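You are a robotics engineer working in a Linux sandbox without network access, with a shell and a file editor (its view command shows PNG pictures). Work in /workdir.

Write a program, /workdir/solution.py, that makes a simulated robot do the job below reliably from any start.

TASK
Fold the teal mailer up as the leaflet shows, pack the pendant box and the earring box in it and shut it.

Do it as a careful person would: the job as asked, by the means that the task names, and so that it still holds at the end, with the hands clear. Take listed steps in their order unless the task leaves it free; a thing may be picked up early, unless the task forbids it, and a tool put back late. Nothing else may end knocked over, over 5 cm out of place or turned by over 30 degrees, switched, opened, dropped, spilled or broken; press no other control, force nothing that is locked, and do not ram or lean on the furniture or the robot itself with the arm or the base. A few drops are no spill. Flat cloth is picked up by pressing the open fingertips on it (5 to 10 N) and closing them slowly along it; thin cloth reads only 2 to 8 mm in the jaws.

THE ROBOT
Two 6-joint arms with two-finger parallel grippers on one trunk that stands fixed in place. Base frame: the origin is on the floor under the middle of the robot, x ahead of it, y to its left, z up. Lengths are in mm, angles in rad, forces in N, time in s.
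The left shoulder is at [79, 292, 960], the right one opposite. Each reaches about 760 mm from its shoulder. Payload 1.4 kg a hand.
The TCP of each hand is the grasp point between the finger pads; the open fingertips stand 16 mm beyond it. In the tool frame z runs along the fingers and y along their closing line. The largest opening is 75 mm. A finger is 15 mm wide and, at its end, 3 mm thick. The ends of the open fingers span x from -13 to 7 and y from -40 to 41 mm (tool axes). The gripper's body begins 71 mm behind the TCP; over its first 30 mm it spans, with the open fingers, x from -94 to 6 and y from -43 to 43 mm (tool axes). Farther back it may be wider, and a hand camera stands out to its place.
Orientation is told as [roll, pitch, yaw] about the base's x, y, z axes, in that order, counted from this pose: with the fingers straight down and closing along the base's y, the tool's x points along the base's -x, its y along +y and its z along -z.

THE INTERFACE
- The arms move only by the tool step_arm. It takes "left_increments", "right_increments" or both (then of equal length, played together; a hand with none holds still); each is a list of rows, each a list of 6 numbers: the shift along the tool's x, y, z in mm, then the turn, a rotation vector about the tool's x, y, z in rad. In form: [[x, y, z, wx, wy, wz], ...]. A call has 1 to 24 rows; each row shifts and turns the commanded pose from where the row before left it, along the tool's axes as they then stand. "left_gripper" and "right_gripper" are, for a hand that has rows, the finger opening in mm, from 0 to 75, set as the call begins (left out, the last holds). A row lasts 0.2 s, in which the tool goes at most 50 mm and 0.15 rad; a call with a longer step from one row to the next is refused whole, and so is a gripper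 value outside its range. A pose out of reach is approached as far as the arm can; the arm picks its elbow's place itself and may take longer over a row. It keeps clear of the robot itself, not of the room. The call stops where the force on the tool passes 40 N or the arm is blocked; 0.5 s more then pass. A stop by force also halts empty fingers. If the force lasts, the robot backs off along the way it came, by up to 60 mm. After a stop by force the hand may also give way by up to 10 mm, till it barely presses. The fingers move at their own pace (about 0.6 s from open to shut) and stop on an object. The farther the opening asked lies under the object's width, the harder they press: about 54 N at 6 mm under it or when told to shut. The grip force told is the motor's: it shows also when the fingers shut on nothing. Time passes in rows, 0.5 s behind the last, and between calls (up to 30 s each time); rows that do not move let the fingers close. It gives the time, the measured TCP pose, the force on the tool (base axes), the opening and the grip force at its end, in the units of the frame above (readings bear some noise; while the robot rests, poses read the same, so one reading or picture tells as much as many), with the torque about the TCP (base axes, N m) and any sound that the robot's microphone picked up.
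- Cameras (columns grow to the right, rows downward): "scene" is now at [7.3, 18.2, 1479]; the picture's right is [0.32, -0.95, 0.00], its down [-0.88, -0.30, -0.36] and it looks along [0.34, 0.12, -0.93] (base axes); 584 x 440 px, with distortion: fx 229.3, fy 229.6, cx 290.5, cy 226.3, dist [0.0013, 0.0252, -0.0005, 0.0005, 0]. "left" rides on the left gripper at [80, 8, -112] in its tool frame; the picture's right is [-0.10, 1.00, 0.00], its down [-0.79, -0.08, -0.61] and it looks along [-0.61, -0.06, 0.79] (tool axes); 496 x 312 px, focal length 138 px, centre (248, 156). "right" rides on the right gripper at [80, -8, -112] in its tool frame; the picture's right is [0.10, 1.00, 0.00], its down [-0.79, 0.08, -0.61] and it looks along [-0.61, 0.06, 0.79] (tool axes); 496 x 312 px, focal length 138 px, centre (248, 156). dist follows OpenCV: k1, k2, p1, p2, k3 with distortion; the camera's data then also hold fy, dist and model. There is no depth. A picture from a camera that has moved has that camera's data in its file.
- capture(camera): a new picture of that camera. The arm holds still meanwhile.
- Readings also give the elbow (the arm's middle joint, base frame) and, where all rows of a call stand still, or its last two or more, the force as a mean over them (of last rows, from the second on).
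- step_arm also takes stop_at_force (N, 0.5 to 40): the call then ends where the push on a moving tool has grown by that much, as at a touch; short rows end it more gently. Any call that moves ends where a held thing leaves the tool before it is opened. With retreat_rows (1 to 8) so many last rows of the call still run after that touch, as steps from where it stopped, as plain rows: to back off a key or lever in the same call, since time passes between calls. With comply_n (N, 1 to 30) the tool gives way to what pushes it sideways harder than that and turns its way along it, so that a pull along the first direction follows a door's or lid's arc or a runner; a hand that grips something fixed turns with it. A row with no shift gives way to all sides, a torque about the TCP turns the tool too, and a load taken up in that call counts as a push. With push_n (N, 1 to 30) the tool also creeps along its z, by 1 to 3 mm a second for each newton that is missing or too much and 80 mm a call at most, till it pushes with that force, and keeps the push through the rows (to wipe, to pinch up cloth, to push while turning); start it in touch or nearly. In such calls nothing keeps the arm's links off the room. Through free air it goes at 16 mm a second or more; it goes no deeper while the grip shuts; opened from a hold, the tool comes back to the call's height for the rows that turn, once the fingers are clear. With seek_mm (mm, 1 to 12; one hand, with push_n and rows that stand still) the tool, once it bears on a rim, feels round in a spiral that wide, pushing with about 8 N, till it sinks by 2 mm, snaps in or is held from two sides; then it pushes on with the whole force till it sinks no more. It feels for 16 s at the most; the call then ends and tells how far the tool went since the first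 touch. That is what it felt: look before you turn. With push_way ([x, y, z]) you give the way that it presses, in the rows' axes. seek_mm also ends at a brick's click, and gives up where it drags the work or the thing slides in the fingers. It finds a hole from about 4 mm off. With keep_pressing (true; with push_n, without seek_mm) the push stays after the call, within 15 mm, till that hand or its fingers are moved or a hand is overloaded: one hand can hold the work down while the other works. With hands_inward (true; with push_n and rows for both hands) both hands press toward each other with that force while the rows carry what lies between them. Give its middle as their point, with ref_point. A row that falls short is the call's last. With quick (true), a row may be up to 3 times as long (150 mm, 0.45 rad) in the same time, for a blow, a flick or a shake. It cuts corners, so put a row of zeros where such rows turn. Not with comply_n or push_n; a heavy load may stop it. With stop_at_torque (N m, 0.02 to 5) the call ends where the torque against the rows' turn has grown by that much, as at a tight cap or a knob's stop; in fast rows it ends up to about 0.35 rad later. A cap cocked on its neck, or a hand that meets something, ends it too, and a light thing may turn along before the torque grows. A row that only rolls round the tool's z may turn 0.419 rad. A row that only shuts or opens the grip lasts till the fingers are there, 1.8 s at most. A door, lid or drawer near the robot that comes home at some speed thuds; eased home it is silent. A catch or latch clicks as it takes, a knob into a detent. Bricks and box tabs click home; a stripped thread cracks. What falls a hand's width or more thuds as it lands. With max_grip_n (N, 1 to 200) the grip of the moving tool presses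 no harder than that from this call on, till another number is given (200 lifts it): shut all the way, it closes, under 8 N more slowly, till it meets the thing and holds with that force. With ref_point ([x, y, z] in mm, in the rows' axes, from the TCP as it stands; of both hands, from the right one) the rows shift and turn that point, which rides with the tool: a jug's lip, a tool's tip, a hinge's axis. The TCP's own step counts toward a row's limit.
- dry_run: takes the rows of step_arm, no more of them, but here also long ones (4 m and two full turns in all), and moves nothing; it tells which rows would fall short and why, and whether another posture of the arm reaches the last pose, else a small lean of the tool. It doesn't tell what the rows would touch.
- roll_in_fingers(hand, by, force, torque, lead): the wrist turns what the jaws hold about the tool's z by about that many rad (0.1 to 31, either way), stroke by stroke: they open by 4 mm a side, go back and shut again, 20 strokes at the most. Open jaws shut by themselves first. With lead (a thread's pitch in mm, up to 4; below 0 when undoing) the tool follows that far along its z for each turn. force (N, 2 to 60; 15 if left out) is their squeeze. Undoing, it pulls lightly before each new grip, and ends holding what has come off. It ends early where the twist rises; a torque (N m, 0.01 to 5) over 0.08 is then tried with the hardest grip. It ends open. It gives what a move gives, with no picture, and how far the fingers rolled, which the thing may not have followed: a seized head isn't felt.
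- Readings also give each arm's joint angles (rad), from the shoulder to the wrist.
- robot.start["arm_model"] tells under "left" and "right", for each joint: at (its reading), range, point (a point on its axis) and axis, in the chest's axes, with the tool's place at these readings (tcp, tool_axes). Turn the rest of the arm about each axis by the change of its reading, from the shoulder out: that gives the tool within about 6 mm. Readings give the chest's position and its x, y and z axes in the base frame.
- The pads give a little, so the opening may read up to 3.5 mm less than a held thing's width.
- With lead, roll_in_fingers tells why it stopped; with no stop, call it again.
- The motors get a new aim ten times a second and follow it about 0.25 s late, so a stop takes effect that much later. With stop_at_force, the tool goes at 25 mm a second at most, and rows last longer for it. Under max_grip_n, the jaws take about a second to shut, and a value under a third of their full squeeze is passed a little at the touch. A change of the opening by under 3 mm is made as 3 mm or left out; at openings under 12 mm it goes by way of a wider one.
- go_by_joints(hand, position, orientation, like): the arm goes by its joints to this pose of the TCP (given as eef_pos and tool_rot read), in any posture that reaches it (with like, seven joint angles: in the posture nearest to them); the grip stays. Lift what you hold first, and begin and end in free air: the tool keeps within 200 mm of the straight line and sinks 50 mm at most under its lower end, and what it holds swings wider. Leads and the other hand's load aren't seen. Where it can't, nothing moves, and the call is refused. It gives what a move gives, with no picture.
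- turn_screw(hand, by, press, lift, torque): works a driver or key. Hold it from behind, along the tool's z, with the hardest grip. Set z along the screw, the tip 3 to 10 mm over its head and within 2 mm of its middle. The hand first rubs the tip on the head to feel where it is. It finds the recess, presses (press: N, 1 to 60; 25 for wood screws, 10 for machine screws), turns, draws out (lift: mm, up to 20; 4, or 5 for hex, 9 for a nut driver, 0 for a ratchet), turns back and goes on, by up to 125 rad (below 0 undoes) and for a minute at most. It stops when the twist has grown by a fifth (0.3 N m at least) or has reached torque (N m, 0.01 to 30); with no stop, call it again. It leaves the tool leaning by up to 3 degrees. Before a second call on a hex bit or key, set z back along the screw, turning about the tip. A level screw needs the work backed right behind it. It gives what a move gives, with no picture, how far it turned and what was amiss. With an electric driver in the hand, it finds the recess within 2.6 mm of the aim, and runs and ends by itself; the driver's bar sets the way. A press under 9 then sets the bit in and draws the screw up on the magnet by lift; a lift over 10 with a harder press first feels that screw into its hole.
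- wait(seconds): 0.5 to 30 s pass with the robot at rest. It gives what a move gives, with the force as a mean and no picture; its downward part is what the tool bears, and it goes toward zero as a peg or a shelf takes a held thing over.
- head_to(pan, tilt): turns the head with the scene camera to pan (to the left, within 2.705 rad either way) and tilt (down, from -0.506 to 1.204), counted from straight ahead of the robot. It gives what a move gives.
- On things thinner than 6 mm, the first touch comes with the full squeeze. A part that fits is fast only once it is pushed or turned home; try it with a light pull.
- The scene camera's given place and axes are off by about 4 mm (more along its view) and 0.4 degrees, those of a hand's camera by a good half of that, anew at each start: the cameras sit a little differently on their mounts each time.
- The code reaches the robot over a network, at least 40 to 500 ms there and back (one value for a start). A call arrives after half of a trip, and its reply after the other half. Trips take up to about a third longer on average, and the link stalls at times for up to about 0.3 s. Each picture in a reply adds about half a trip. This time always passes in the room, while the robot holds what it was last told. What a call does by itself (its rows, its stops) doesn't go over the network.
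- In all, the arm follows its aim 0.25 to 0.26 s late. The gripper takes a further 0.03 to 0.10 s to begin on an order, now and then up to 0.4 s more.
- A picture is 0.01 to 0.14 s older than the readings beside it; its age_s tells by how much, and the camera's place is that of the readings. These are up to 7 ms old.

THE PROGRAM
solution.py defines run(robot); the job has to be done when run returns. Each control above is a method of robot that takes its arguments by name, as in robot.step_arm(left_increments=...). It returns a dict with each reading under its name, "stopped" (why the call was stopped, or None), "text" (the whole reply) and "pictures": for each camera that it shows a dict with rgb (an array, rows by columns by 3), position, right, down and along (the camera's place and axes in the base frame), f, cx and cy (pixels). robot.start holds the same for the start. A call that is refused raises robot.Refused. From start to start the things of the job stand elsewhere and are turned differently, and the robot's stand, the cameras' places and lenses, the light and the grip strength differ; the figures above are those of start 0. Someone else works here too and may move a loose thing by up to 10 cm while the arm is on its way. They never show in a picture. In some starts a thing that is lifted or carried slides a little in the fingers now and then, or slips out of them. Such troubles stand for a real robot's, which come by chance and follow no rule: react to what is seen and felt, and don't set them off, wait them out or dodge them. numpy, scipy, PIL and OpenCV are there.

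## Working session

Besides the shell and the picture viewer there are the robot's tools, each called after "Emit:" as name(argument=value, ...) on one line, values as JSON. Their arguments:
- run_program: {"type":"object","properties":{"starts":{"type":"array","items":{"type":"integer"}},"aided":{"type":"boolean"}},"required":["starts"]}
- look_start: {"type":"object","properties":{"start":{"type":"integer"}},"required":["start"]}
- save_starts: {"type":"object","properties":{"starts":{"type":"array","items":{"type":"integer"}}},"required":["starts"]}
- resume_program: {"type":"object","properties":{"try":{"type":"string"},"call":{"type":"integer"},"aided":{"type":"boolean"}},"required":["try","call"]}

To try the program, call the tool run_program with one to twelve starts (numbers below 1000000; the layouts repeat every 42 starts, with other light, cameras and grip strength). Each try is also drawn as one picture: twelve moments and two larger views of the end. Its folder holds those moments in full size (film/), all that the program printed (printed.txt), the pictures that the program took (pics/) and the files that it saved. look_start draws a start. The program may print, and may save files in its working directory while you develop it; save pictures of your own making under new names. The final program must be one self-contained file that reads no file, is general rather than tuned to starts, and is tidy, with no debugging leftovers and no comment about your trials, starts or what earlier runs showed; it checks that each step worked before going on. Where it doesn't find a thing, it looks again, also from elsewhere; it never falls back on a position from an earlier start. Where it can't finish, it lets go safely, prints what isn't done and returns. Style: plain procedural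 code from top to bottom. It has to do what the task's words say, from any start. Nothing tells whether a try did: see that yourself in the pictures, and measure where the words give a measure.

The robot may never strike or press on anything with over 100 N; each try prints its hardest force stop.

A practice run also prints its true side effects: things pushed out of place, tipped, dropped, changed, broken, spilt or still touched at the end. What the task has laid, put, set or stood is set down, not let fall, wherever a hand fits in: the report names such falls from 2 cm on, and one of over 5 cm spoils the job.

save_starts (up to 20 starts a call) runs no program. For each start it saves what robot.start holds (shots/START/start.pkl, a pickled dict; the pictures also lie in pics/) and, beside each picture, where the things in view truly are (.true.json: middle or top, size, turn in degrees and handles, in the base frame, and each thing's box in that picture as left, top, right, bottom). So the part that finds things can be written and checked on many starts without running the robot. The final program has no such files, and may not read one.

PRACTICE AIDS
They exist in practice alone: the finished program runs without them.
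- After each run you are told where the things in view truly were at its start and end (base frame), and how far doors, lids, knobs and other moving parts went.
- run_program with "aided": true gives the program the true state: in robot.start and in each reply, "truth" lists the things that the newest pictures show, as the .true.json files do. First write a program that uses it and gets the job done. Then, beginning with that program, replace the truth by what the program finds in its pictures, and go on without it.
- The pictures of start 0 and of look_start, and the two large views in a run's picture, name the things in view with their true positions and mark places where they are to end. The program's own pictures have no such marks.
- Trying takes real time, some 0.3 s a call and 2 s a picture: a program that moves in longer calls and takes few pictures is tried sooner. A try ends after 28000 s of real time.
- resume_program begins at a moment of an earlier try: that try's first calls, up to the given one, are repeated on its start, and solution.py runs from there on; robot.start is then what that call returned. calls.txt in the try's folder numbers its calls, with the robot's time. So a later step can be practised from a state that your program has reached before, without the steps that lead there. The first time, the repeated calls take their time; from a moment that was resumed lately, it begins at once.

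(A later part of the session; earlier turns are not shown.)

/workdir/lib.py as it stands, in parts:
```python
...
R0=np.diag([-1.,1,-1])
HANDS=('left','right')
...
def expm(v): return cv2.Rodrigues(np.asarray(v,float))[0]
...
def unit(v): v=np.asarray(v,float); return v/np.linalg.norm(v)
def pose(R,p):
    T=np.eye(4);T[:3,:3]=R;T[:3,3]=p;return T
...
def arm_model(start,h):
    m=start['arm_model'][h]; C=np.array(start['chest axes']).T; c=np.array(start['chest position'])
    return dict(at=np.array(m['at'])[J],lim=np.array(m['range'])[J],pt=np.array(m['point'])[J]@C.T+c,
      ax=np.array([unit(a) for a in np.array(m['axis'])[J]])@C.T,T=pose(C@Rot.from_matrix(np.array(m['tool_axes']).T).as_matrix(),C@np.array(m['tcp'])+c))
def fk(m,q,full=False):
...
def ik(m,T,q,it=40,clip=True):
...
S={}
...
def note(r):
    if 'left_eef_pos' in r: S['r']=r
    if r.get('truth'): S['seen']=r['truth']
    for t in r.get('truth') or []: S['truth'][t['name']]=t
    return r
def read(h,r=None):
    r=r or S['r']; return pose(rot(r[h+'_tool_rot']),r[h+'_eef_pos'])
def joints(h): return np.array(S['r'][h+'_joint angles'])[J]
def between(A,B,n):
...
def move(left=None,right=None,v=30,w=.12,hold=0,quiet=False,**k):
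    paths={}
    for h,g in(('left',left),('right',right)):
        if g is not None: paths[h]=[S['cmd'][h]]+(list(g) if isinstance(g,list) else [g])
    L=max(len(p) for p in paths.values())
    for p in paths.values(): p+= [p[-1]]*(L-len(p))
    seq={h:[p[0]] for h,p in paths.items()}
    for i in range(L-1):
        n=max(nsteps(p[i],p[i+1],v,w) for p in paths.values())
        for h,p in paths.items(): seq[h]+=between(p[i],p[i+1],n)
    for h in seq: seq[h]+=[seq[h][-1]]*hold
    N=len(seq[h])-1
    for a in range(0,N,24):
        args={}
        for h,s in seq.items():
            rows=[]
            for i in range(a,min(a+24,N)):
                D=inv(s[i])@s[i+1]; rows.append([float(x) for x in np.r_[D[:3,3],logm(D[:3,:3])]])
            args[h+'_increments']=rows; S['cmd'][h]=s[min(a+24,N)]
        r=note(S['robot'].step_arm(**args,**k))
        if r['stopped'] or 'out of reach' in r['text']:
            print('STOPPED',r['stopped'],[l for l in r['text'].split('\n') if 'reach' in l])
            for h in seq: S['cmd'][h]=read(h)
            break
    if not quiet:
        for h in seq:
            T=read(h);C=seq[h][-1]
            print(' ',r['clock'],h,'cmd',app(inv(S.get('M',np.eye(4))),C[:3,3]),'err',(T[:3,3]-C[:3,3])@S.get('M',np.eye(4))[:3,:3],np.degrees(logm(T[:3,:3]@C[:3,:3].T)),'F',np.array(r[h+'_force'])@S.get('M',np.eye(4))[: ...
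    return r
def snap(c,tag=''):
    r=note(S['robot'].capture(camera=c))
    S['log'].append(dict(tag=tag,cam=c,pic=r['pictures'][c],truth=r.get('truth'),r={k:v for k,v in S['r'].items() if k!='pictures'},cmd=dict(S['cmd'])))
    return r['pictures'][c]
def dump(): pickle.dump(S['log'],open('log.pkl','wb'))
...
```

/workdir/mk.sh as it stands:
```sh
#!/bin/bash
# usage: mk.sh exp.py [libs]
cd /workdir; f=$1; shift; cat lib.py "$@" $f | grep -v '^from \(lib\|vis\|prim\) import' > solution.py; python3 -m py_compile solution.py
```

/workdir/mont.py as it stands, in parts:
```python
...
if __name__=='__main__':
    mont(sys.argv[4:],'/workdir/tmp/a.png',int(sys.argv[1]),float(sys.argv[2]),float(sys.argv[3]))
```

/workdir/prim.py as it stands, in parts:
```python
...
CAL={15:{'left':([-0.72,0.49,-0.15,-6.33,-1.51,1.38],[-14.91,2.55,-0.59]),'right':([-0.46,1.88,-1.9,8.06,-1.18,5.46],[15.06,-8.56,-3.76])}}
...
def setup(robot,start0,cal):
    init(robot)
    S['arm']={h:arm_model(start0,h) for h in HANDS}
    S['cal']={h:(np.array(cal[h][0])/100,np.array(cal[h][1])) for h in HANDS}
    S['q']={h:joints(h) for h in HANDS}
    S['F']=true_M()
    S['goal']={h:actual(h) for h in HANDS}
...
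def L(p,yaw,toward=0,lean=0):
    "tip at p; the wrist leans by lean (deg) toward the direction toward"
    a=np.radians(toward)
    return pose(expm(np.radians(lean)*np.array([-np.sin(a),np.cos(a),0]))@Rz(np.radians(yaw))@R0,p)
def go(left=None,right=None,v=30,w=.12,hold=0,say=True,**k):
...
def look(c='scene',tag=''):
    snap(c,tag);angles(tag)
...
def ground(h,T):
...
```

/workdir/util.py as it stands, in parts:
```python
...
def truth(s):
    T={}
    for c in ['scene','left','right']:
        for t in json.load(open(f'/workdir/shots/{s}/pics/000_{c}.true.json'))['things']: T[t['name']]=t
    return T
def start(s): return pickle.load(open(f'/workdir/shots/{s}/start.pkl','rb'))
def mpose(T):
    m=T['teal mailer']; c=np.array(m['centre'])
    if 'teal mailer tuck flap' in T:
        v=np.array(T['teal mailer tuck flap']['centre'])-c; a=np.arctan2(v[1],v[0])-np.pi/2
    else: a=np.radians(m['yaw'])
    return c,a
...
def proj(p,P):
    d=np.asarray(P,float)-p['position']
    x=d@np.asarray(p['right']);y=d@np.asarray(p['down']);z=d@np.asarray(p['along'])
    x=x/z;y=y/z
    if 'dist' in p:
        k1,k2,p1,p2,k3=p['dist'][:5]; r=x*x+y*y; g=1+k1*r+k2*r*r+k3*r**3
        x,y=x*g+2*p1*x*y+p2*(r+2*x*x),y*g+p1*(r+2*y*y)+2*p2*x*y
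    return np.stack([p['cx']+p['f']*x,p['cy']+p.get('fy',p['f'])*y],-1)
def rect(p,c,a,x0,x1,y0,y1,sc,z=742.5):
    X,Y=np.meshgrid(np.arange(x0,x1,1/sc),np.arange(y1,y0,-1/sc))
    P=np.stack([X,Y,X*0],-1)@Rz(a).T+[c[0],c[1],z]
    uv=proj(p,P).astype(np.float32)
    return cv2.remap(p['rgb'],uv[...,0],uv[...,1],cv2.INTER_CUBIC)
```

Emit:
run_program(starts=[15])

```text
start 15: the program ran to its end; ended at 86 s after 700 calls; force stops 0; side effects: none; picture: runs/014_start15/film.png
truly, at the start (base frame, mm): teal mailer middle [446.0, 45.0, 741.0], turned -75.0 degrees; pendant box middle [646.0, -106.0, 762.0], turned -159.0 degrees; teal mailer inside top [450.0, 46.0, 743.0], turned -75.0 degrees; earring box middle [674.0, -192.0, 761.0], turned -159.0 degrees; teal mailer left inner wall middle [398.0, 233.0, 741.0], turned to -0.0 degrees (shut 90.0, open 0.0); mailer leaflet middle [601.0, 436.0, 873.0], turned -47.0 degrees; teal mailer left wall top middle [406.0, 200.0, 741.0], turned to -0.0 degrees (shut 90.0, open 0.0); teal mailer left outer wall middle [415.0, 166.0, 741.0], turned to -0.0 degrees (shut 90.0, open 0.0); teal mailer left front ear middle [339.0, 133.0, 741.0], turned to -0.0 degrees (shut 90.0, open 0.0); teal mailer left back ear middle [497.0, 175.0, 741.0], turned to 0.0 degrees (shut 90.0, open 0.0)
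truly, at the end (base frame, mm): teal mailer middle [446.0, 45.0, 741.0], turned -75.0 degrees; pendant box middle [646.0, -106.0, 762.0], turned -159.0 degrees; teal mailer inside top [450.0, 46.0, 743.0], turned -75.0 degrees; earring box middle [674.0, -192.0, 761.0], turned -159.0 degrees; teal mailer left inner wall middle [398.0, 233.0, 741.0], turned to -0.0 degrees (shut 90.0, open 0.0); mailer leaflet middle [601.0, 436.0, 873.0], turned -47.0 degrees; teal mailer left wall top middle [406.0, 200.0, 741.0], turned to -0.0 degrees (shut 90.0, open 0.0); teal mailer left outer wall middle [415.0, 166.0, 741.0], turned to -0.0 degrees (shut 90.0, open 0.0); teal mailer left front ear middle [339.0, 133.0, 741.0], turned to -0.0 degrees (shut 90.0, open 0.0); teal mailer left back ear middle [497.0, 175.0, 741.0], turned to 0.0 degrees (shut 90.0, open 0.0)
truly, parts that move: teal mailer left inner wall turns from 90 (shut) to 0 (open) degrees: -0 at the start, -0 to -0 on the way, -0 at the end; teal mailer left wall top turns from 90 (shut) to 0 (open) degrees: -0 at the start, -0 to -0 on the way, -0 at the end; teal mailer left outer wall turns from 90 (shut) to 0 (open) degrees: -0 at the start, -0 to -0 on the way, -0 at the end; teal mailer left front ear turns from 90 (shut) to 0 (open) degrees: -0 at the start, -0 to -0 on the way, -0 at the end; teal mailer left back ear turns from 90 (shut) to 0 (open) degrees: 0 at the start, 0 to 0 on the way, 0 at the end
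```

```bash
cd /workdir; cat $(ls -d runs/* | tail -1)/out.txt
```

```text
left hand would fall short: row 20, 21, 22, 23, 24 (row 20: the arm would meet the robot's body; short by 6.0 mm and 0.0 rad; no clear posture reaches the last pose from here)
left hand would fall short: row 23, 24 (row 23: the arm would meet the other arm; short by 7.0 mm and 0.0 rad; another posture of the arm reaches the last pose)
right hand would fall short: row 24 (row 24: the arm would meet the other arm; short by 9.0 mm and 0.0 rad; another posture of the arm reaches the last pose)
left hand would fall short: row 10, 11, 12 (row 10: the arm would meet the other arm; short by 7.0 mm and 0.0 rad; another posture of the arm reaches the last pose)
right hand would fall short: row 11, 12 (row 11: the arm would meet the other arm; short by 9.0 mm and 0.0 rad; another posture of the arm reaches the last pose)
left hand would fall short: row 18, 19, 20 (row 18: the arm would meet the other arm; short by 5.0 mm and 0.0 rad; another posture of the arm reaches the last pose)
right hand would fall short: row 19, 20 (row 19: the arm would meet the other arm; short by 10.0 mm and 0.0 rad; another posture of the arm reaches the last pose)
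every row is in reach
right hand would fall short: row 21, 22, 23, 24 (row 21: the arm would meet the robot's body; short by 12.0 mm and 0.0 rad; no clear posture reaches the last pose from here)
left hand would fall short: row 22, 23, 24 (row 22: the arm would meet the other arm; short by 9.0 mm and 0.0 rad; another posture of the arm reaches the last pose)
right hand would fall short: row 4, 5, 6, 23, 24 (row 4: the arm would meet the robot's body; short by 44.0 mm and 0.209 rad; another posture of the arm reaches the last pose)
every row is in reach
left hand would fall short: row 13, 14, 15 (row 13: the arm would meet the other arm; short by 5.0 mm and 0.0 rad; another posture of the arm reaches the last pose)
right hand would fall short: row 14, 15 (row 14: the arm would meet the other arm; short by 9.0 mm and 0.0 rad; another posture of the arm reaches the last pose)
left hand would fall short: row 24 (row 24: the arm would meet the other arm; short by 6.0 mm and 0.0 rad; another posture of the arm reaches the last pose)
left hand would fall short: row 18, 19, 20, 21, 22, 23, 24 (row 18: joint 6 at its end (1 is at the shoulder); short by 7.0 mm and 0.0 rad; no clear posture reaches the last pose from here)
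700 276.02901005744934
```

```bash
cd /workdir; cat > colfit.py <<'E'
from lib import *
import util,re
from scipy.optimize import least_squares
st=util.start(15);m={h:arm_model(st,h) for h in HANDS}
def frames(m,q):
    "frames of upper arm, forearm, wrist link, yaw link, tool"
    T,A,P=fk(m,q,True);F=[]
    u=unit(P[2]-P[1]);F.append(pose(np.stack([u,A[1],np.cross(u,A[1])],1),P[2]))
    u=unit(P[3]-P[2]);F.append(pose(np.stack([u,A[2],np.cross(u,A[2])],1),P[3]))
    u=A[4]*(1 if m['ax'][0][2]<0 else -1);F.append(pose(np.stack([u,A[3],np.cross(u,A[3])],1),P[4]))
    z=T[:3,2];F.append(pose(np.stack([u,np.cross(z,u),z],1),P[5]))
    F.append(T);return np.array(F)
SP=[(0,0,0,0,50),(1,-190,0,15,40),(1,-130,0,10,35),(1,-70,0,5,35),(1,0,0,0,40),(1,0,25,0,30),(1,0,-25,0,30),(2,0,0,0,35),(2,15,0,0,35),(2,-35,0,35,35),(3,0,0,-30,35),(3,0,0,10,33),
 (4,-44,0,-110,35),(4,-75,25,-80,22),(4,-75,-25,-80,22),(4,-10,25,-80,22),(4,-10,-25,-80,22),(4,-20,45,-50,22),(4,-20,-45,-50,22),(4,-5,38,0,12),(4,-5,-38,0,12),(4,85,0,-118,22),(4,35,0,-122,8)]
LK=np.array([s[0] for s in SP]);X0=np.array([s[1:] for s in SP],float)
def centres(F,X): return np.einsum('...kij,kj->...ki',F[...,LK,:3,:3],X[:,:3])+F[...,LK,:3,3]
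def gap(FL,FR,X):
    a=centres(FL,X);b=centres(FR,X)
    return (np.linalg.norm(a[...,:,None,:]-b[...,None,:,:],axis=-1)-X[:,3,None]-X[None,:,3]).min((-1,-2))
if __name__=='__main__':
    D=pickle.load(open('runs/014_start15/dry.pkl','rb'));B=[];body=[]
    for Q,t in D:
        k=[(int(a),w,float(s)) for a,w,s in re.findall(r'\(row (\d+): (.*?); short by ([\d.]+)',t)]
        if not k: continue
        r,w,s=min(k)
        if r<6: continue
        if len(Q)==2 and 'other arm' in w: B.append([frames(m[h],(Q[h][r-1]+Q[h][r-2])/2) for h in HANDS])
        if len(Q)==1 and 'body' in w:
            h=list(Q)[0];body.append(frames(m[h],(Q[h][r-1]+Q[h][r-2])/2))
    B=np.array(B);print(B.shape);g=gap(B[:,0],B[:,1],X0);print(np.percentile(g,[2,10,50,90,98]))
    r=least_squares(lambda x:np.r_[gap(B[:,0],B[:,1],X0+x.reshape(-1,4)),.3*x],np.zeros(X0.size),loss='soft_l1',f_scale=4,max_nfev=40)
    X=X0+r.x.reshape(-1,4);print(np.percentile(gap(B[:,0],B[:,1],X),[2,10,50,90,98]));print(np.c_[LK,X].round().astype(int).tolist())
    np.save('spheres.npy',X)
    c=centres(np.array(body),X)
    for z0,z1 in ((830,900),(850,900),(870,900),(800,900)):
        dz=np.maximum(np.maximum(z0-c[...,2],c[...,2]-z1),0)
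        x=np.where(dz<X[:,3],c[...,0]-np.sqrt(np.maximum(X[:,3]**2-dz**2,0)),999)[:,7:].min(1);print(z0,z1,np.percentile(x,[10,30,50,70,90]))
E
python3 colfit.py
python3 - <<'E'
from util import *
ims=[]
for s in range(42):
    T=truth(s);d=start(s);c,a=mpose(T)
    i=rect(d['pictures']['scene'],[0,0],-np.pi/2,-700,500,0,1000,.24,740).copy()
    cv2.putText(i,str(s),(3,14),0,.5,(255,255,0),1);cv2.circle(i,(int(700*.24),int(600*.24)),3,(255,0,0),-1);cv2.line(i,(int(700*.24),0),(int(700*.24),240),(255,0,0),1)
    ims.append(i)
cv2.imwrite('tmp/b.png',np.vstack([np.hstack(ims[k*6:k*6+6]) for k in range(7)])[...,::-1])
E
```

```text
(179, 2, 5, 4, 4)Traceback (most recent call last):
  File "/workdir/colfit.py", line 30, in <module>
    B=np.array(B);print(B.shape);g=gap(B[:,0],B[:,1],X0);print(np.percentile(g,[2,10,50,90,98]))
                                   ~~~^^^^^^^^^^^^^^^^^^
  File "/workdir/colfit.py", line 18, in gap
    a=centres(FL,X);b=centres(FR,X)
  File "/workdir/colfit.py", line 16, in centres
    def centres(F,X): return np.einsum('...kij,kj->...ki',F[...,LK,:3,:3],X[:,:3])+F[...,LK,:3,3]
                             ~~~~~~~~~~~~~~~~~~~~~~~~~~~~~~~~~~~~~~~~~~~~~~~~~~~~~^~~~~~~~~~~~~~~
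ValueError: operands could not be broadcast together with shapes (179,23,3) (23,179,3) 
```

View /workdir/tmp/b.png

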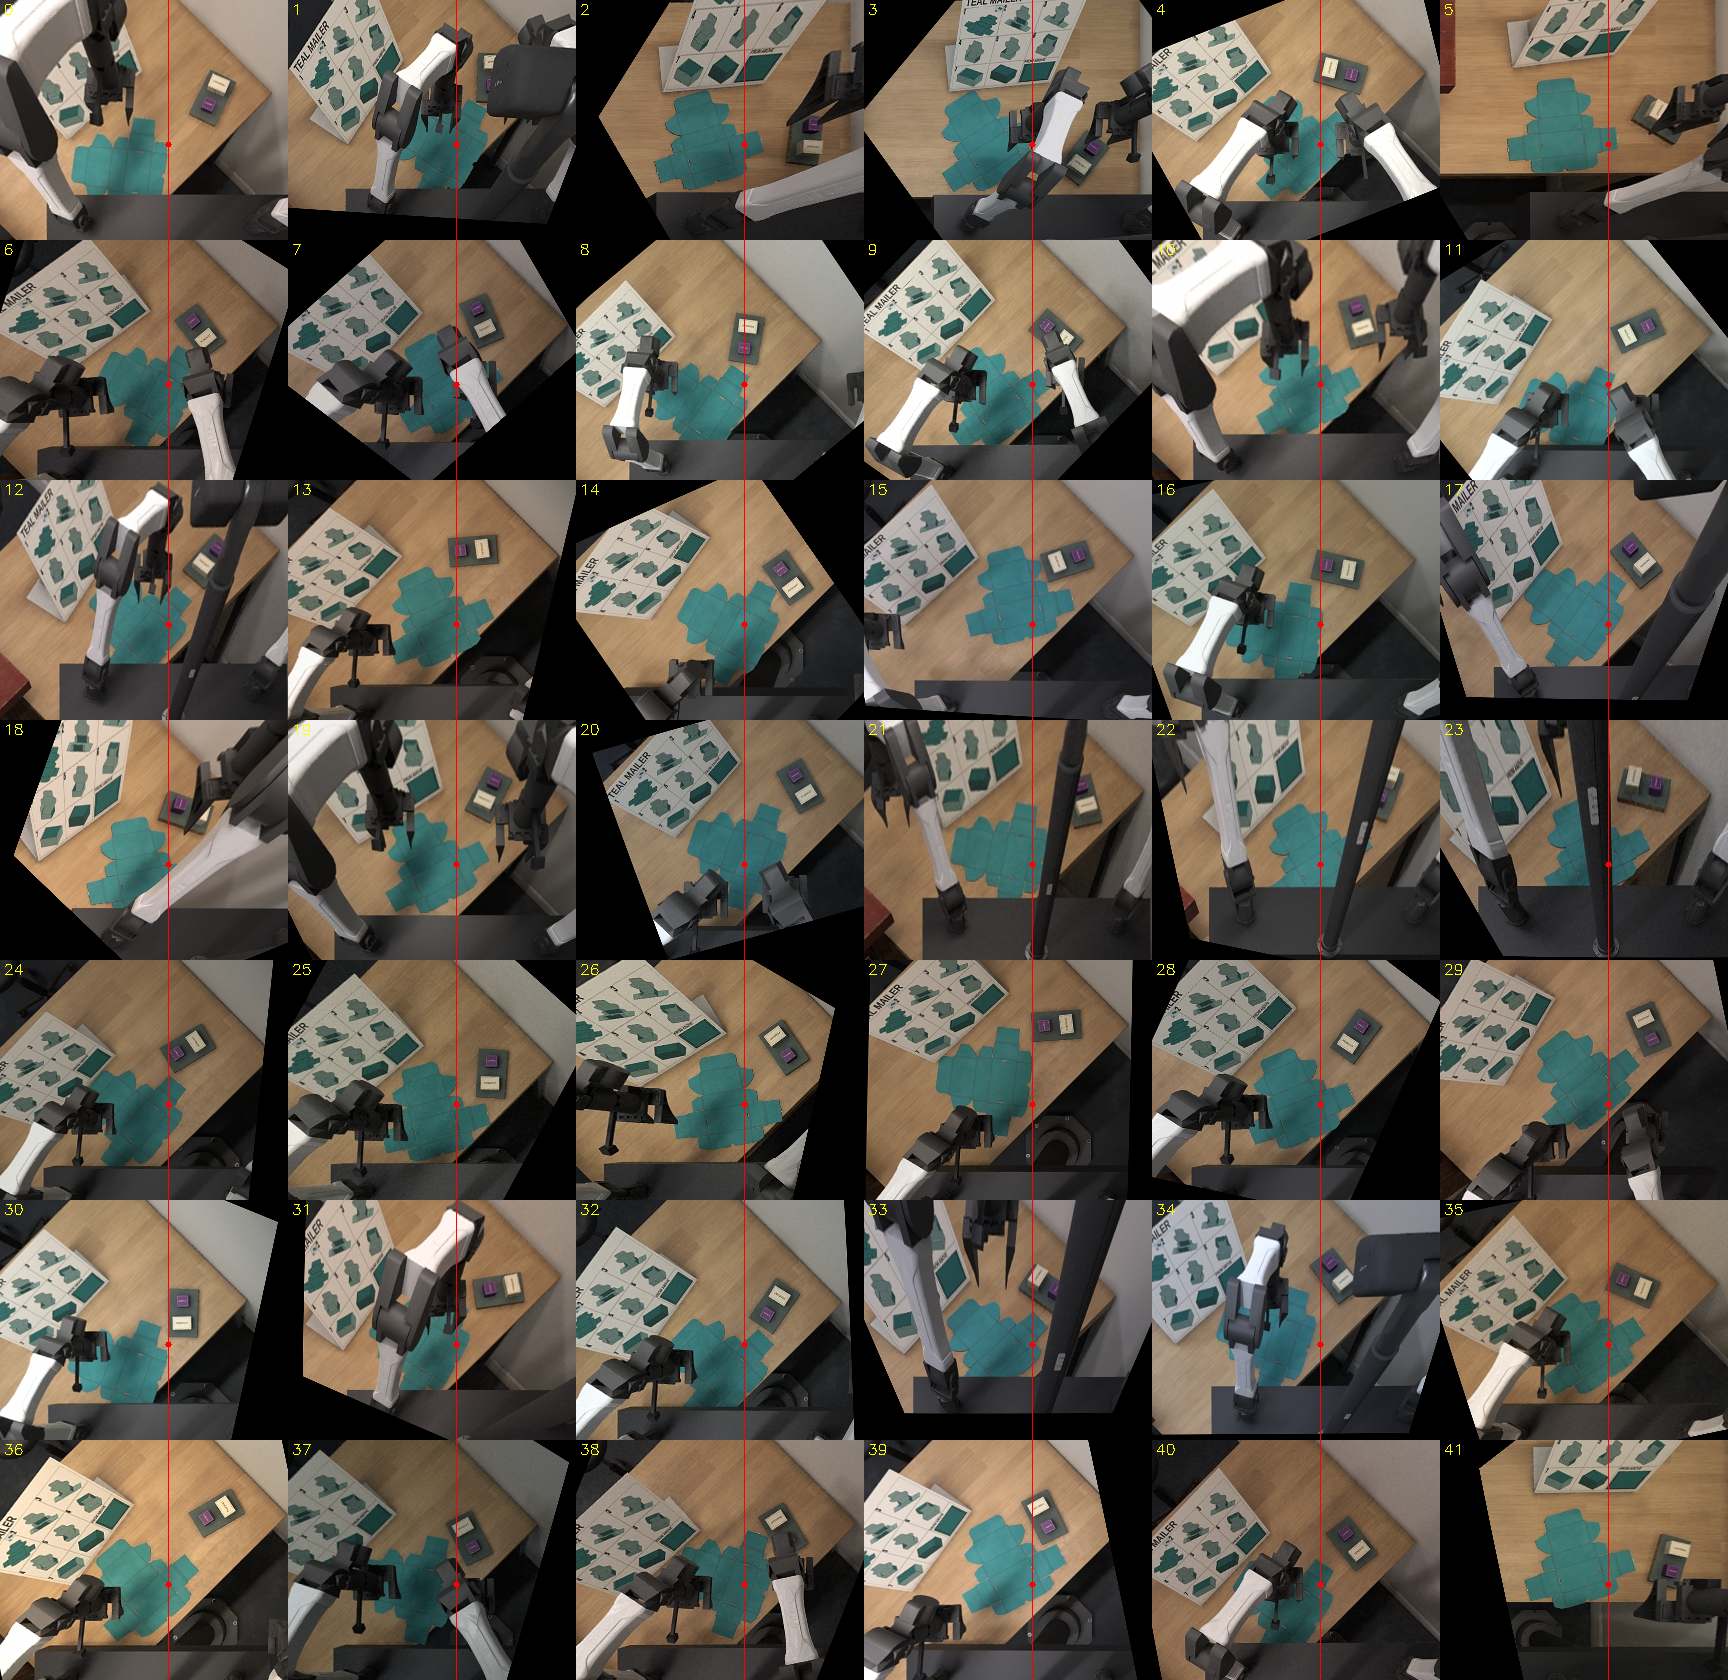

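```bash
cd /workdir
sed -i "s/^def centres(F,X):.*/def centres(F,X): G=np.take(F,LK,axis=-3);return np.einsum('...kij,kj->...ki',G[...,:3,:3],X[:,:3])+G[...,:3,3]/" colfit.py; python3 colfit.py
```

```text
(179, 2, 5, 4, 4)
[-32.2 -25.6  -0.9  14.5  22.2]
[-8.3 -5.1 -0.   5.2  8. ]
[[0, 0, 0, 0, 50], [1, -190, 0, 15, 40], [1, -130, 0, 10, 34], [1, -65, -1, 5, 36], [1, 0, 0, 0, 40], [1, 7, 14, 1, 43], [1, 6, -17, -3, 35], [2, -3, -6, -2, 29], [2, 23, 1, 4, 39], [2, -39, -5, 39, 40], [3, 3, -2, -30, 36], [3, -1, 8, -2, 26], [4, -39, 3, -119, 18], [4, -89, 26, -88, 12], [4, -87, -30, -86, 6], [4, -13, 24, -83, 9], [4, -13, -24, -82, 8], [4, -4, 63, -50, 9], [4, -14, -57, -62, 12], [4, 0, 42, -16, 11], [4, -7, -35, -3, 9], [4, 98, -2, -118, 6], [4, 29, 0, -120, 11]]
830 900 [122.1 156.8 162.6 169.2 179.3]
850 900 [122.1 156.9 163.9 174.3 189.7]
870 900 [122.1 161.1 171.3 185.4 210.6]
800 900 [122.1 155.3 161.3 168.3 176.4]
```

```bash
cd /workdir
cat > fake.py <<'E'
"ideal dummy robot: checks reach and arm-arm gap of solution.py offline"
import sys,runpy,os,json
from lib import *
import util,colfit
X=np.load('/workdir/spheres.npy')
class Fake:
    class Refused(Exception): pass
    def __init__(s,n):
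        s.start=util.start(n);s.start['truth']=list(util.truth(n).values())
        s.m={h:arm_model(s.start,h) for h in HANDS};s.T={h:read(h,s.start) for h in HANDS};s.q={h:s.m[h]['at'] for h in HANDS};s.n=0;s.w={h:75 for h in HANDS}
    def reply(s):
        r=dict(stopped=None,text='',clock=s.n)
        for h in HANDS:
            r[h+'_eef_pos']=s.T[h][:3,3]*1;r[h+'_tool_rot']=Rot.from_matrix(s.T[h][:3,:3]@R0.T).as_euler('xyz');r[h+'_force']=[0,0,0];r[h+'_width']=s.w[h];r[h+'_joint angles']=np.insert(s.q[h],2,0)
            r[h+'_eef_pos'][2]=max(r[h+'_eef_pos'][2],s.floor[h])
        return r
    floor={'left':750,'right':762}
    def step_arm(s,**k):
        s.n+=1;g=999;pl=999
        for i in range(max(len(k.get(h+'_increments',[])) for h in HANDS)):
            for h in HANDS:
                if h+'_increments' in k:
                    r=k[h+'_increments'][i];s.T[h]=s.T[h]@pose(expm(r[3:]),r[:3]);s.q[h],e=ik(s.m[h],s.T[h],s.q[h]);s.w[h]=k.get(h+'_gripper',s.w[h])
                    if e>1: print('call',s.n,h,'IK',e,np.degrees(s.q[h]),file=sys.stderr)
            F=[colfit.frames(s.m[h],s.q[h]) for h in HANDS];g=min(g,colfit.gap(*F,X))
            for f in F:
                c=colfit.centres(f,X)[7:];pl=min(pl,(np.hypot(np.maximum(c[:,0]-165,0),np.maximum(np.abs(c[:,2]-865)-35,0))-X[7:,3]).min())
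        if g<15 or pl<10: print('call',s.n,'gap',round(g),'plate',round(pl),file=sys.stderr)
        return s.reply()
    def wait(s,**k): return s.reply()
    def capture(s,camera): return dict(pictures=s.start['pictures'],truth=s.start['truth'])
f=Fake(int(sys.argv[1]));os.chdir('/workdir/tmp');os.environ['FAKE']='1'
runpy.run_path('/workdir/solution.py')['run'](f)
E
cat > e2.py <<'E'
from prim import *
import os
def run(robot):
    setup(robot,robot.start,CAL[15])
    go(left=P([-150,-120,100],40),right=L([40,40,100],170,-20,25),left_gripper=0,right_gripper=0,say=False)
    go(left=L([-50,-135,30],0,180,10),right=L([-20,40,20],170,-10,40),say=False)
    go(right=L([-20,40,-3],170,-10,40),hold=2)
    z=ground('left',L([-50,-120,-2],0,180,10))
    for dz in (1,2,3,4):
        go(left=L([-50,-106,z+dz],0,180,10),hold=1,v=8)
    def arc(a,r=56): a=np.radians(a);return L([-50,-51.5-r*np.cos(a),z+r*np.sin(a)],0,180,10)
    go(left=[arc(a) for a in (5,7,10,15,20)],hold=1);look('left')
    go(left=[arc(a) for a in (25,30,35,40,45)],hold=1);look('left');look()
    go(left=L([-50,-125,45],0,180,10));look('left')
    if S['truth']['teal mailer front wall']['now']<3 and not os.environ.get('FAKE'): return
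    go(left=[L([-50,-125,8],0,180,10),L([-50,-100,8],0,180,10)])
    for y in (-85,-70,-57,-45,-35,-25,-15):
        go(left=[L([-50,-90,25],0,180,10),L([-60,y,30 if y<-20 else 25],0,220,25)],hold=1,v=15);look('left','in')
        go(left=L([-50,-105,15],0,180,10),hold=1,say=False);look('left','out')
    note(robot.wait(seconds=10));look('left')
    note(robot.wait(seconds=30));look()
    dump()
E
./mk.sh e2.py prim.py; python3 fake.py 15 2>&1 | tail
```

```text
call 16 gap -42 plate 108
call 17 gap -28 plate 87
Traceback (most recent call last):
  File "/workdir/fake.py", line 33, in <module>
    runpy.run_path('/workdir/solution.py')['run'](f)
    ~~~~~~~~~~~~~~~~~~~~~~~~~~~~~~~~~~~~~~~~~~~~~^^^
  File "/workdir/solution.py", line 175, in run
    if S['truth']['teal mailer front wall']['now']<3 and not os.environ.get('FAKE'): return
       ~~~~~~~~~~^^^^^^^^^^^^^^^^^^^^^^^^^^
KeyError: 'teal mailer front wall'
```

```bash
cd /workdir; sed -i "s/s.start\['truth'\]=list(util.truth(n).values())/s.start['truth']=list(util.truth(n).values())+[dict(t,now=50) for t in util.truth(9).values() if 'now' in t and t['name']!='teal mailer tuck flap']/" fake.py
cat > e2.py <<'E'
from prim import *
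def run(robot):
    setup(robot,robot.start,CAL[15])
    go(left=P([-170,-100,100],70),right=L([120,-60,100],150,0,20),left_gripper=0,right_gripper=0,say=False)
    go(left=L([-150,-75,30],90),right=L([80,-75,20],170,-20,35),say=False)
    go(right=L([80,-75,-3],170,-20,35),hold=2)
    z=ground('left',L([-144,-72,-2],90))
    for dz in (1,2,3,4):
        go(left=L([-130,-72,z+dz],90),hold=1,v=8)
    def arc(a,r=41): a=np.radians(a);return L([-90-r*np.cos(a),-72,z+r*np.sin(a)],90)
    go(left=[arc(a) for a in (7,10,15,20)],hold=1);look('left')
    go(left=[arc(a) for a in (25,30,35,40,45)],hold=1);look('left');look()
    go(left=L([-150,-72,35],90));look('left')
    if S['truth']['teal mailer left front ear']['now']<3: return
    go(left=[L([-150,-72,8],90),L([-130,-72,8],90)])
    for x in (-112,-100,-90,-80,-70,-60,-50):
        go(left=[L([-120,-72,15],90),L([x,-72,22 if x<-65 else 18],90,200,25)],hold=1,v=15);look('left','in')
        go(left=L([-135,-72,12],90),hold=1,say=False);look('left','out')
    note(robot.wait(seconds=10));look('left')
    note(robot.wait(seconds=30));look()
    dump()
E
./mk.sh e2.py prim.py; python3 fake.py 15 2>&1 | tail
```

```text
(no output)
```

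Emit:
run_program(starts=[15], aided=true)

```text
start 15: the program ran to its end; ended at 20 s after 20 calls; force stops 0; side effects: parcel front is still touched; picture: runs/015_start15/film.png
truly, at the start (base frame, mm): teal mailer middle [446.0, 45.0, 741.0], turned -75.0 degrees; pendant box middle [646.0, -106.0, 762.0], turned -159.0 degrees; teal mailer inside top [450.0, 46.0, 743.0], turned -75.0 degrees; earring box middle [674.0, -192.0, 761.0], turned -159.0 degrees; teal mailer left inner wall middle [398.0, 233.0, 741.0], turned to -0.0 degrees (shut 90.0, open 0.0); mailer leaflet middle [601.0, 436.0, 873.0], turned -47.0 degrees; teal mailer left wall top middle [406.0, 200.0, 741.0], turned to -0.0 degrees (shut 90.0, open 0.0); teal mailer left outer wall middle [415.0, 166.0, 741.0], turned to -0.0 degrees (shut 90.0, open 0.0); teal mailer left front ear middle [339.0, 133.0, 741.0], turned to -0.0 degrees (shut 90.0, open 0.0); teal mailer left back ear middle [497.0, 175.0, 741.0], turned to 0.0 degrees (shut 90.0, open 0.0)
truly, at the end (base frame, mm): teal mailer middle [447.0, 46.0, 742.0], turned -75.0 degrees; pendant box middle [646.0, -106.0, 762.0], turned -159.0 degrees; teal mailer inside top [451.0, 47.0, 743.0], turned -75.0 degrees; earring box middle [674.0, -192.0, 761.0], turned -159.0 degrees; teal mailer right front ear middle [396.0, -83.0, 742.0], turned to 0.1 degrees (shut 90.0, open 0.0); teal mailer left front ear middle [340.0, 134.0, 742.0], turned to -0.0 degrees (shut 90.0, open 0.0); teal mailer right outer wall middle [479.0, -75.0, 742.0], turned to 0.0 degrees (shut 90.0, open 0.0); teal mailer left wall top middle [406.0, 201.0, 742.0], turned to -0.0 degrees (shut 90.0, open 0.0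); teal mailer front wall middle [367.0, 25.0, 742.0], turned to 0.0 degrees (shut 90.0, open 0.0); teal mailer left outer wall middle [415.0, 167.0, 742.0], turned to -0.0 degrees (shut 90.0, open 0.0); teal mailer left inner wall middle [398.0, 234.0, 742.0], turned to -0.0 degrees (shut 90.0, open 0.0); teal mailer right wall top middle [487.0, -108.0, 742.0], turned to -0.0 degrees (shut 90.0, open 0.0); teal mailer right inner wall middle [496.0, -141.0, 742.0], turned to -0.0 degrees (shut 90.0, open 0.0); teal mailer right back ear middle [554.0, -42.0, 742.0], turned to 0.0 degrees (shut 90.0, open 0.0); teal mailer left back ear middle [497.0, 176.0, 742.0], turned to -0.0 degrees (shut 90.0, open 0.0); teal mailer back wall middle [527.0, 67.0, 742.0], turned to -0.0 degrees (shut 90.0, open 0.0)
truly, parts that move: teal mailer left inner wall turns from 90 (shut) to 0 (open) degrees: -0 at the start, -0 to -0 on the way, -0 at the end; teal mailer left wall top turns from 90 (shut) to 0 (open) degrees: -0 at the start, -0 to -0 on the way, -0 at the end; teal mailer left outer wall turns from 90 (shut) to 0 (open) degrees: -0 at the start, -0 to -0 on the way, -0 at the end; teal mailer left front ear turns from 90 (shut) to 0 (open) degrees: -0 at the start, -0 to 1.9 on the way, -0 at the end; teal mailer left back ear turns from 90 (shut) to 0 (open) degrees: 0 at the start, 0 to 0 on the way, -0 at the end; teal mailer right front ear turns from 90 (shut) to 0 (open) degrees: -0 at the start, -0 to 0.1 on the way, 0.1 at the end; teal mailer right outer wall turns from 90 (shut) to 0 (open) degrees: -0 at the start, -0 to -0 on the way, 0 at the end; teal mailer right wall top turns from 90 (shut) to 0 (open) degrees: -0 at the start, -0 to -0 on the way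, -0 at the end
```

```bash
cd /workdir; cat $(ls -d runs/* | tail -1)/out.txt
```

```text
   6.3 r goal [ 80. -75.  -3.] is [ 81.8 -79.2   2.9] rot [-1.4 -0.2 -0.4] F [ 7.2 -6.6 23.8] w 0.0
ground left -1.7 [0.7, 2.1, 17.4]
  12.1 l goal [-130.   -72.    -0.7] is [-139.1  -72.6   -0. ] rot [ 0.1  1.6 -1. ] F [-4.8 -1.1 -0.2] w 0.0
  13.1 l goal [-130.   -72.     0.3] is [-139.2  -72.4    0.9] rot [-0.1  1.7 -0.9] F [-4.3 -2.   0.3] w 0.0
  14.1 l goal [-130.   -72.     1.3] is [-139.2  -72.4    1.2] rot [-0.1  1.7 -0.9] F [-3.9 -1.1  0.3] w 0.0
  15.1 l goal [-130.   -72.     2.3] is [-139.1  -72.2    1.4] rot [-0.1  1.8 -0.9] F [-2.7 -0.6 -0.8] w 0.0
  16.6 l goal [-128.5  -72.    12.3] is [-132.2  -72.5   10.8] rot [-0.4  0.6 -0.4] F [-0.8 -0.1 -1.2] w 0.0
ANG  ([447.0, 46.0, 742.0], -75.0, 0) {}
  18.5 l goal [-119.   -72.    27.3] is [-119.7  -71.5   24.8] rot [ 0.1  0.1 -0.3] F [-0.5  0.9 -2.6] w 0.0
ANG  ([447.0, 46.0, 742.0], -75.0, 0) {}
ANG  ([447.0, 46.0, 742.0], -75.0, 0) {}
  19.7 l goal [-150.  -72.   35.] is [-150.7  -73.1   33.6] rot [-0.2  0.4  0.7] F [ 0.2  1.7 -0.5] w 0.0
ANG  ([447.0, 46.0, 742.0], -75.0, 0) {}
```

```bash
cd /workdir; cat > e2.py <<'E'
from prim import *
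def run(robot):
    setup(robot,robot.start,CAL[15])
    go(left=P([-170,-100,100],70),right=L([120,-60,100],150,0,20),left_gripper=0,right_gripper=0,say=False)
    go(left=L([-150,-75,30],90),right=L([80,-75,20],170,-20,35),say=False)
    go(right=L([80,-75,-3],170,-20,35),hold=2)
    for pre,lean in ((9,0),(20,0),(20,-15),(20,20),(30,0)):
        print('preload',pre,'lean',lean)
        go(left=L([-155,-72,30],90,180,lean),say=False)
        z=ground('left',L([-144,-72,-2],90,180,lean))
        for dz in (1,3,5,7,9,12,15,19,23,28,33):
            go(left=L([-90-np.sqrt(49**2-dz**2)+pre,-72,z+dz],90,180,lean),hold=1,v=8);snap('left');a=S['truth']['teal mailer left front ear']['now'];print('      ear',a)
            if dz>6 and a<2: break
        else: break
    else: return
    go(left=L([-150,-72,35],90));look('left')
    go(left=[L([-150,-72,8],90),L([-130,-72,8],90)])
    for x in (-112,-100,-90,-80,-70,-60,-50):
        go(left=[L([-120,-72,15],90),L([x,-72,22 if x<-65 else 18],90,200,25)],hold=1,v=15);look('left','in')
        go(left=L([-135,-72,12],90),hold=1,say=False);look('left','out')
    note(robot.wait(seconds=10));look('left')
    note(robot.wait(seconds=30));look()
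    dump()
E
./mk.sh e2.py prim.py; python3 fake.py 15 2>&1 | tail
```

```text
(no output)
```

Emit:
run_program(starts=[15], aided=true)

```text
start 15: the program ran to its end; ended at 108 s after 88 calls; force stops 0; side effects: parcel front is still touched; parcel left front ear is still touched; picture: runs/016_start15/film.png
truly, at the start (base frame, mm): teal mailer middle [446.0, 45.0, 741.0], turned -75.0 degrees; pendant box middle [646.0, -106.0, 762.0], turned -159.0 degrees; teal mailer inside top [450.0, 46.0, 743.0], turned -75.0 degrees; earring box middle [674.0, -192.0, 761.0], turned -159.0 degrees; teal mailer left inner wall middle [398.0, 233.0, 741.0], turned to -0.0 degrees (shut 90.0, open 0.0); mailer leaflet middle [601.0, 436.0, 873.0], turned -47.0 degrees; teal mailer left wall top middle [406.0, 200.0, 741.0], turned to -0.0 degrees (shut 90.0, open 0.0); teal mailer left outer wall middle [415.0, 166.0, 741.0], turned to -0.0 degrees (shut 90.0, open 0.0); teal mailer left front ear middle [339.0, 133.0, 741.0], turned to -0.0 degrees (shut 90.0, open 0.0); teal mailer left back ear middle [497.0, 175.0, 741.0], turned to 0.0 degrees (shut 90.0, open 0.0)
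truly, at the end (base frame, mm): teal mailer middle [456.0, 48.0, 742.0], turned -74.0 degrees; pendant box middle [646.0, -106.0, 762.0], turned -159.0 degrees; teal mailer inside top [460.0, 49.0, 743.0], turned -74.0 degrees; earring box middle [674.0, -192.0, 761.0], turned -159.0 degrees; teal mailer right front ear middle [409.0, -83.0, 742.0], turned to 0.1 degrees (shut 90.0, open 0.0); teal mailer left front ear middle [346.0, 133.0, 746.0], turned to 11.8 degrees (shut 90.0, open 0.0); teal mailer left outer wall middle [421.0, 168.0, 742.0], turned to 0.1 degrees (shut 90.0, open 0.0); teal mailer left wall top middle [411.0, 201.0, 742.0], turned to -0.0 degrees (shut 90.0, open 0.0); teal mailer front wall middle [376.0, 25.0, 741.0], turned to 0.0 degrees (shut 90.0, open 0.0); teal mailer right outer wall middle [490.0, -73.0, 742.0], turned to 0.0 degrees (shut 90.0, open 0.0); teal mailer left inner wall middle [402.0, 234.0, 742.0], turned to -0.0 degrees (shut 90.0, open 0.0); teal mailer right wall top middle [500.0, -106.0, 742.0], turned to -0.0 degrees (shut 90.0, open 0.0); teal mailer right inner wall middle [509.0, -139.0, 742.0], turned to -0.0 degrees (shut 90.0, open 0.0); teal mailer left back ear middle [503.0, 178.0, 742.0], turned to 0.2 degrees (shut 90.0, open 0.0); teal mailer right back ear middle [565.0, -38.0, 742.0], turned to 0.1 degrees (shut 90.0, open 0.0); teal mailer back wall middle [536.0, 71.0, 742.0], turned to -0.0 degrees (shut 90.0, open 0.0)
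truly, parts that move: teal mailer left inner wall turns from 90 (shut) to 0 (open) degrees: -0 at the start, -0 to -0 on the way, -0 at the end; teal mailer left wall top turns from 90 (shut) to 0 (open) degrees: -0 at the start, -0 to -0 on the way, -0 at the end; teal mailer left outer wall turns from 90 (shut) to 0 (open) degrees: -0 at the start, -0 to 0.2 on the way, 0.1 at the end; teal mailer left front ear turns from 90 (shut) to 0 (open) degrees: -0 at the start, -0.1 to 37.1 on the way, 11.8 at the end; teal mailer left back ear turns from 90 (shut) to 0 (open) degrees: 0 at the start, 0 to 0.2 on the way, 0.2 at the end; teal mailer right front ear turns from 90 (shut) to 0 (open) degrees: -0 at the start, -0 to 0.1 on the way, 0.1 at the end; teal mailer right outer wall turns from 90 (shut) to 0 (open) degrees: -0 at the start, -0 to -0 on the way, 0 at the end; teal mailer right wall top turns from 90 (shut) to 0 (open) degrees: -0 at the start, -0 to -0 on the way, -0 at the end
```

```bash
cd /workdir; cat $(ls -d runs/* | tail -1)/out.txt | sed 's/rot \[[^]]*\]//; s/w 0.0//' | tr -s ' ' | awk '{ if ($1=="ear") printf " %s", $0; else printf "\n%s", $0}'
```

```text
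 6.3 r goal [ 80. -75. -3.] is [ 81.8 -79.1 3. ] F [ 7.2 -6.5 23.6] 
preload 9 lean 0
ground left -1.7 [-0.5, 2.0, 16.8]
 12.9 l goal [-130. -72. -0.7] is [-139. -72.2 0.4] F [-4.8 -1.4 0.4]   ear 0.6
 14.0 l goal [-129.9 -72. 1.3] is [-139. -72. 0.7] F [-4.1 -0.1 -0.4]   ear 1.0
 15.1 l goal [-129.7 -72. 3.3] is [-139. -72.2 1.5] F [-3.4 0.9 -2. ]   ear 1.5
 16.2 l goal [-129.5 -72. 5.3] is [-138.9 -72.3 2.6] F [-2.9 1.3 -2.3]   ear 2.6
 17.2 l goal [-129.2 -72. 7.3] is [-138.7 -72.2 4.3] F [-2.2 0.9 -1. ]   ear 5.0
 18.3 l goal [-128.5 -72. 10.3] is [-138.1 -72. 7.4] F [-3.7 1.5 -2.3]   ear 8.5
 19.4 l goal [-127.6 -72. 13.3] is [-131.5 -73. 11. ] F [ 0.7 0.8 -0.6]   ear -0.0
preload 20 lean 0
ground left -2.0 [0.1, 2.5, 18.3]
 26.7 l goal [-119. -72. -1.] is [-138.7 -73.1 -0.2] F [-7.5 0.1 2. ]   ear -0.1
 27.8 l goal [-118.9 -72. 1. ] is [-138.8 -72.9 0.2] F [-6.2 -0.7 0. ]   ear -0.0
 28.9 l goal [-118.7 -72. 3. ] is [-138.7 -73.1 0.7] F [-6.7 1. -0.9]   ear 0.7
 29.9 l goal [-118.5 -72. 5. ] is [-138.6 -73.1 2.5] F [-5.5 1.2 -1.9]   ear 2.3
 31.0 l goal [-118.2 -72. 7. ] is [-138.5 -73.1 3.7] F [-5.2 1.4 -0.9]   ear 4.0
 32.1 l goal [-117.5 -72. 10. ] is [-138.1 -73.3 6.7] F [-4.5 0.8 -0.6]   ear 7.7
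 33.2 l goal [-116.6 -72. 13. ] is [-137.2 -73.4 10.8] F [-5.2 1. -1. ]   ear 12.4
 34.2 l goal [-115.2 -72. 17. ] is [-136.2 -73.7 14.5] F [-6. 1.9 -0.9]   ear 17.2
 35.3 l goal [-113.3 -72. 21. ] is [-134.8 -73.5 18.4] F [-5.6 1.2 -0.7]   ear 22.1
 36.4 l goal [-110.2 -72. 26. ] is [-132.4 -73.7 24.2] F [-5.6 0.6 0. ]   ear 29.7
 37.6 l goal [-106.2 -72. 31. ] is [-129.2 -74. 29.1] F [-6.5 1.3 1.6]   ear 37.1
 38.6 l goal [-150. -72. 35.] is [-151.6 -73.8 33.1] F [ 0.5 1. -1.4] 
ANG ([446.0, 48.0, 742.0], -75.0, 0) {'lfe': 13.5}
 39.7 l goal [-130. -72. 8.] is [-139.2 -74.5 8.2] F [-4.2 -0.7 1.6] 
 41.5 l goal [-112. -72. 22.] is [-138.5 -80.6 10.7] F [-5.5 0.8 0.9] 
ANG in ([446.0, 48.0, 742.0], -74.0, 0) {'lfe': 14.2}
ANG out ([449.0, 47.0, 742.0], -76.0, 0) {'lfe': 17.2}
 45.3 l goal [-100. -72. 22.] is [-138.4 -82.6 7.4] F [-8.5 2.9 0.4] 
ANG in ([447.0, 49.0, 742.0], -74.0, 0) {'lfe': 9.8}
ANG out ([451.0, 48.0, 742.0], -76.0, 0) {'lfe': 16.5}
 49.0 l goal [-90. -72. 22.] is [-136.7 -86.2 5. ] F [-10.5 1.5 0.3] 
ANG in ([446.0, 50.0, 742.0], -73.0, 0) {'lfe': 5.3}
ANG out ([448.0, 50.0, 742.0], -73.0, 0) {'lfe': 14.5}
 52.8 l goal [-80. -72. 22.] is [-135.1 -91.7 3.2] F [-11.9 2. 0.1] 
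ANG in ([448.0, 50.0, 742.0], -73.0, 0) {'lfe': 3.2}
ANG out ([456.0, 46.0, 742.0], -76.0, 0) {'lfe': 14.5}
 56.6 l goal [-70. -72. 22.] is [-131.5 -91.7 1.5] F [-13.1 0.8 2. ] 
ANG in ([452.0, 48.0, 742.0], -73.0, 0) {'lfe': 0.6}
ANG out ([455.0, 45.0, 742.0], -74.0, 0) {'lfe': 13.8}
 60.6 l goal [-60. -72. 18.] is [-62.7 -73.7 15.1] F [ 1.2 2.4 -2.2] 
ANG in ([455.0, 46.0, 742.0], -74.0, 0) {'lfe': 13.3}
ANG out ([455.0, 46.0, 742.0], -74.0, 0) {'lfe': 12.6}
 64.5 l goal [-50. -72. 18.] is [-53.1 -73.6 14.1] F [ 1.5 2.2 -1. ] 
ANG in ([455.0, 46.0, 742.0], -74.0, 0) {'lfe': 12.3}
ANG out ([456.0, 46.0, 742.0], -74.0, 0) {'lfe': 12.3}
ANG ([456.0, 46.0, 742.0], -74.0, 0) {'lfe': 12.2}
ANG ([456.0, 48.0, 742.0], -74.0, 0) {'lfe': 11.8}
```

```bash
cd /workdir
python3 - <<'E'
from util import *
import json
out=[]
for f,u,n in (('005',[1,0,0],70),('009',[1,0,0],80)):
    p=json.load(open(f'runs/006_start15/pics/{f}_right.json'));p['rgb']=cv2.imread(f'runs/006_start15/pics/{f}_right.png')
    sc=3.2
    X,Z=np.meshgrid(np.arange(-130,130,1/sc),np.arange(260,-50,-1/sc))
    P=np.stack([400+X,X*0+n,880+Z],-1);uv=proj(p,P).astype(np.float32)
    i=cv2.remap(p['rgb'],uv[...,0],uv[...,1],cv2.INTER_CUBIC);i=(255*(i/255)**.5).astype(np.uint8)
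    for x in range(-120,130,20): cv2.line(i,(int((x+130)*sc),0),(int((x+130)*sc),999),(0,255,255),1) if x%40==0 else 0;cv2.putText(i,str(x),(int((x+130)*sc),12),0,.4,(0,0,255))
    for z in range(-40,260,20): cv2.line(i,(0,int((260-z)*sc)),(999,int((260-z)*sc)),(0,255,255),1) if z%40==0 else 0;cv2.putText(i,str(z),(0,int((260-z)*sc)),0,.4,(0,0,255))
    out.append(i)
cv2.imwrite('tmp/a.png',np.hstack(out))
E
```

```text
(no output)
```

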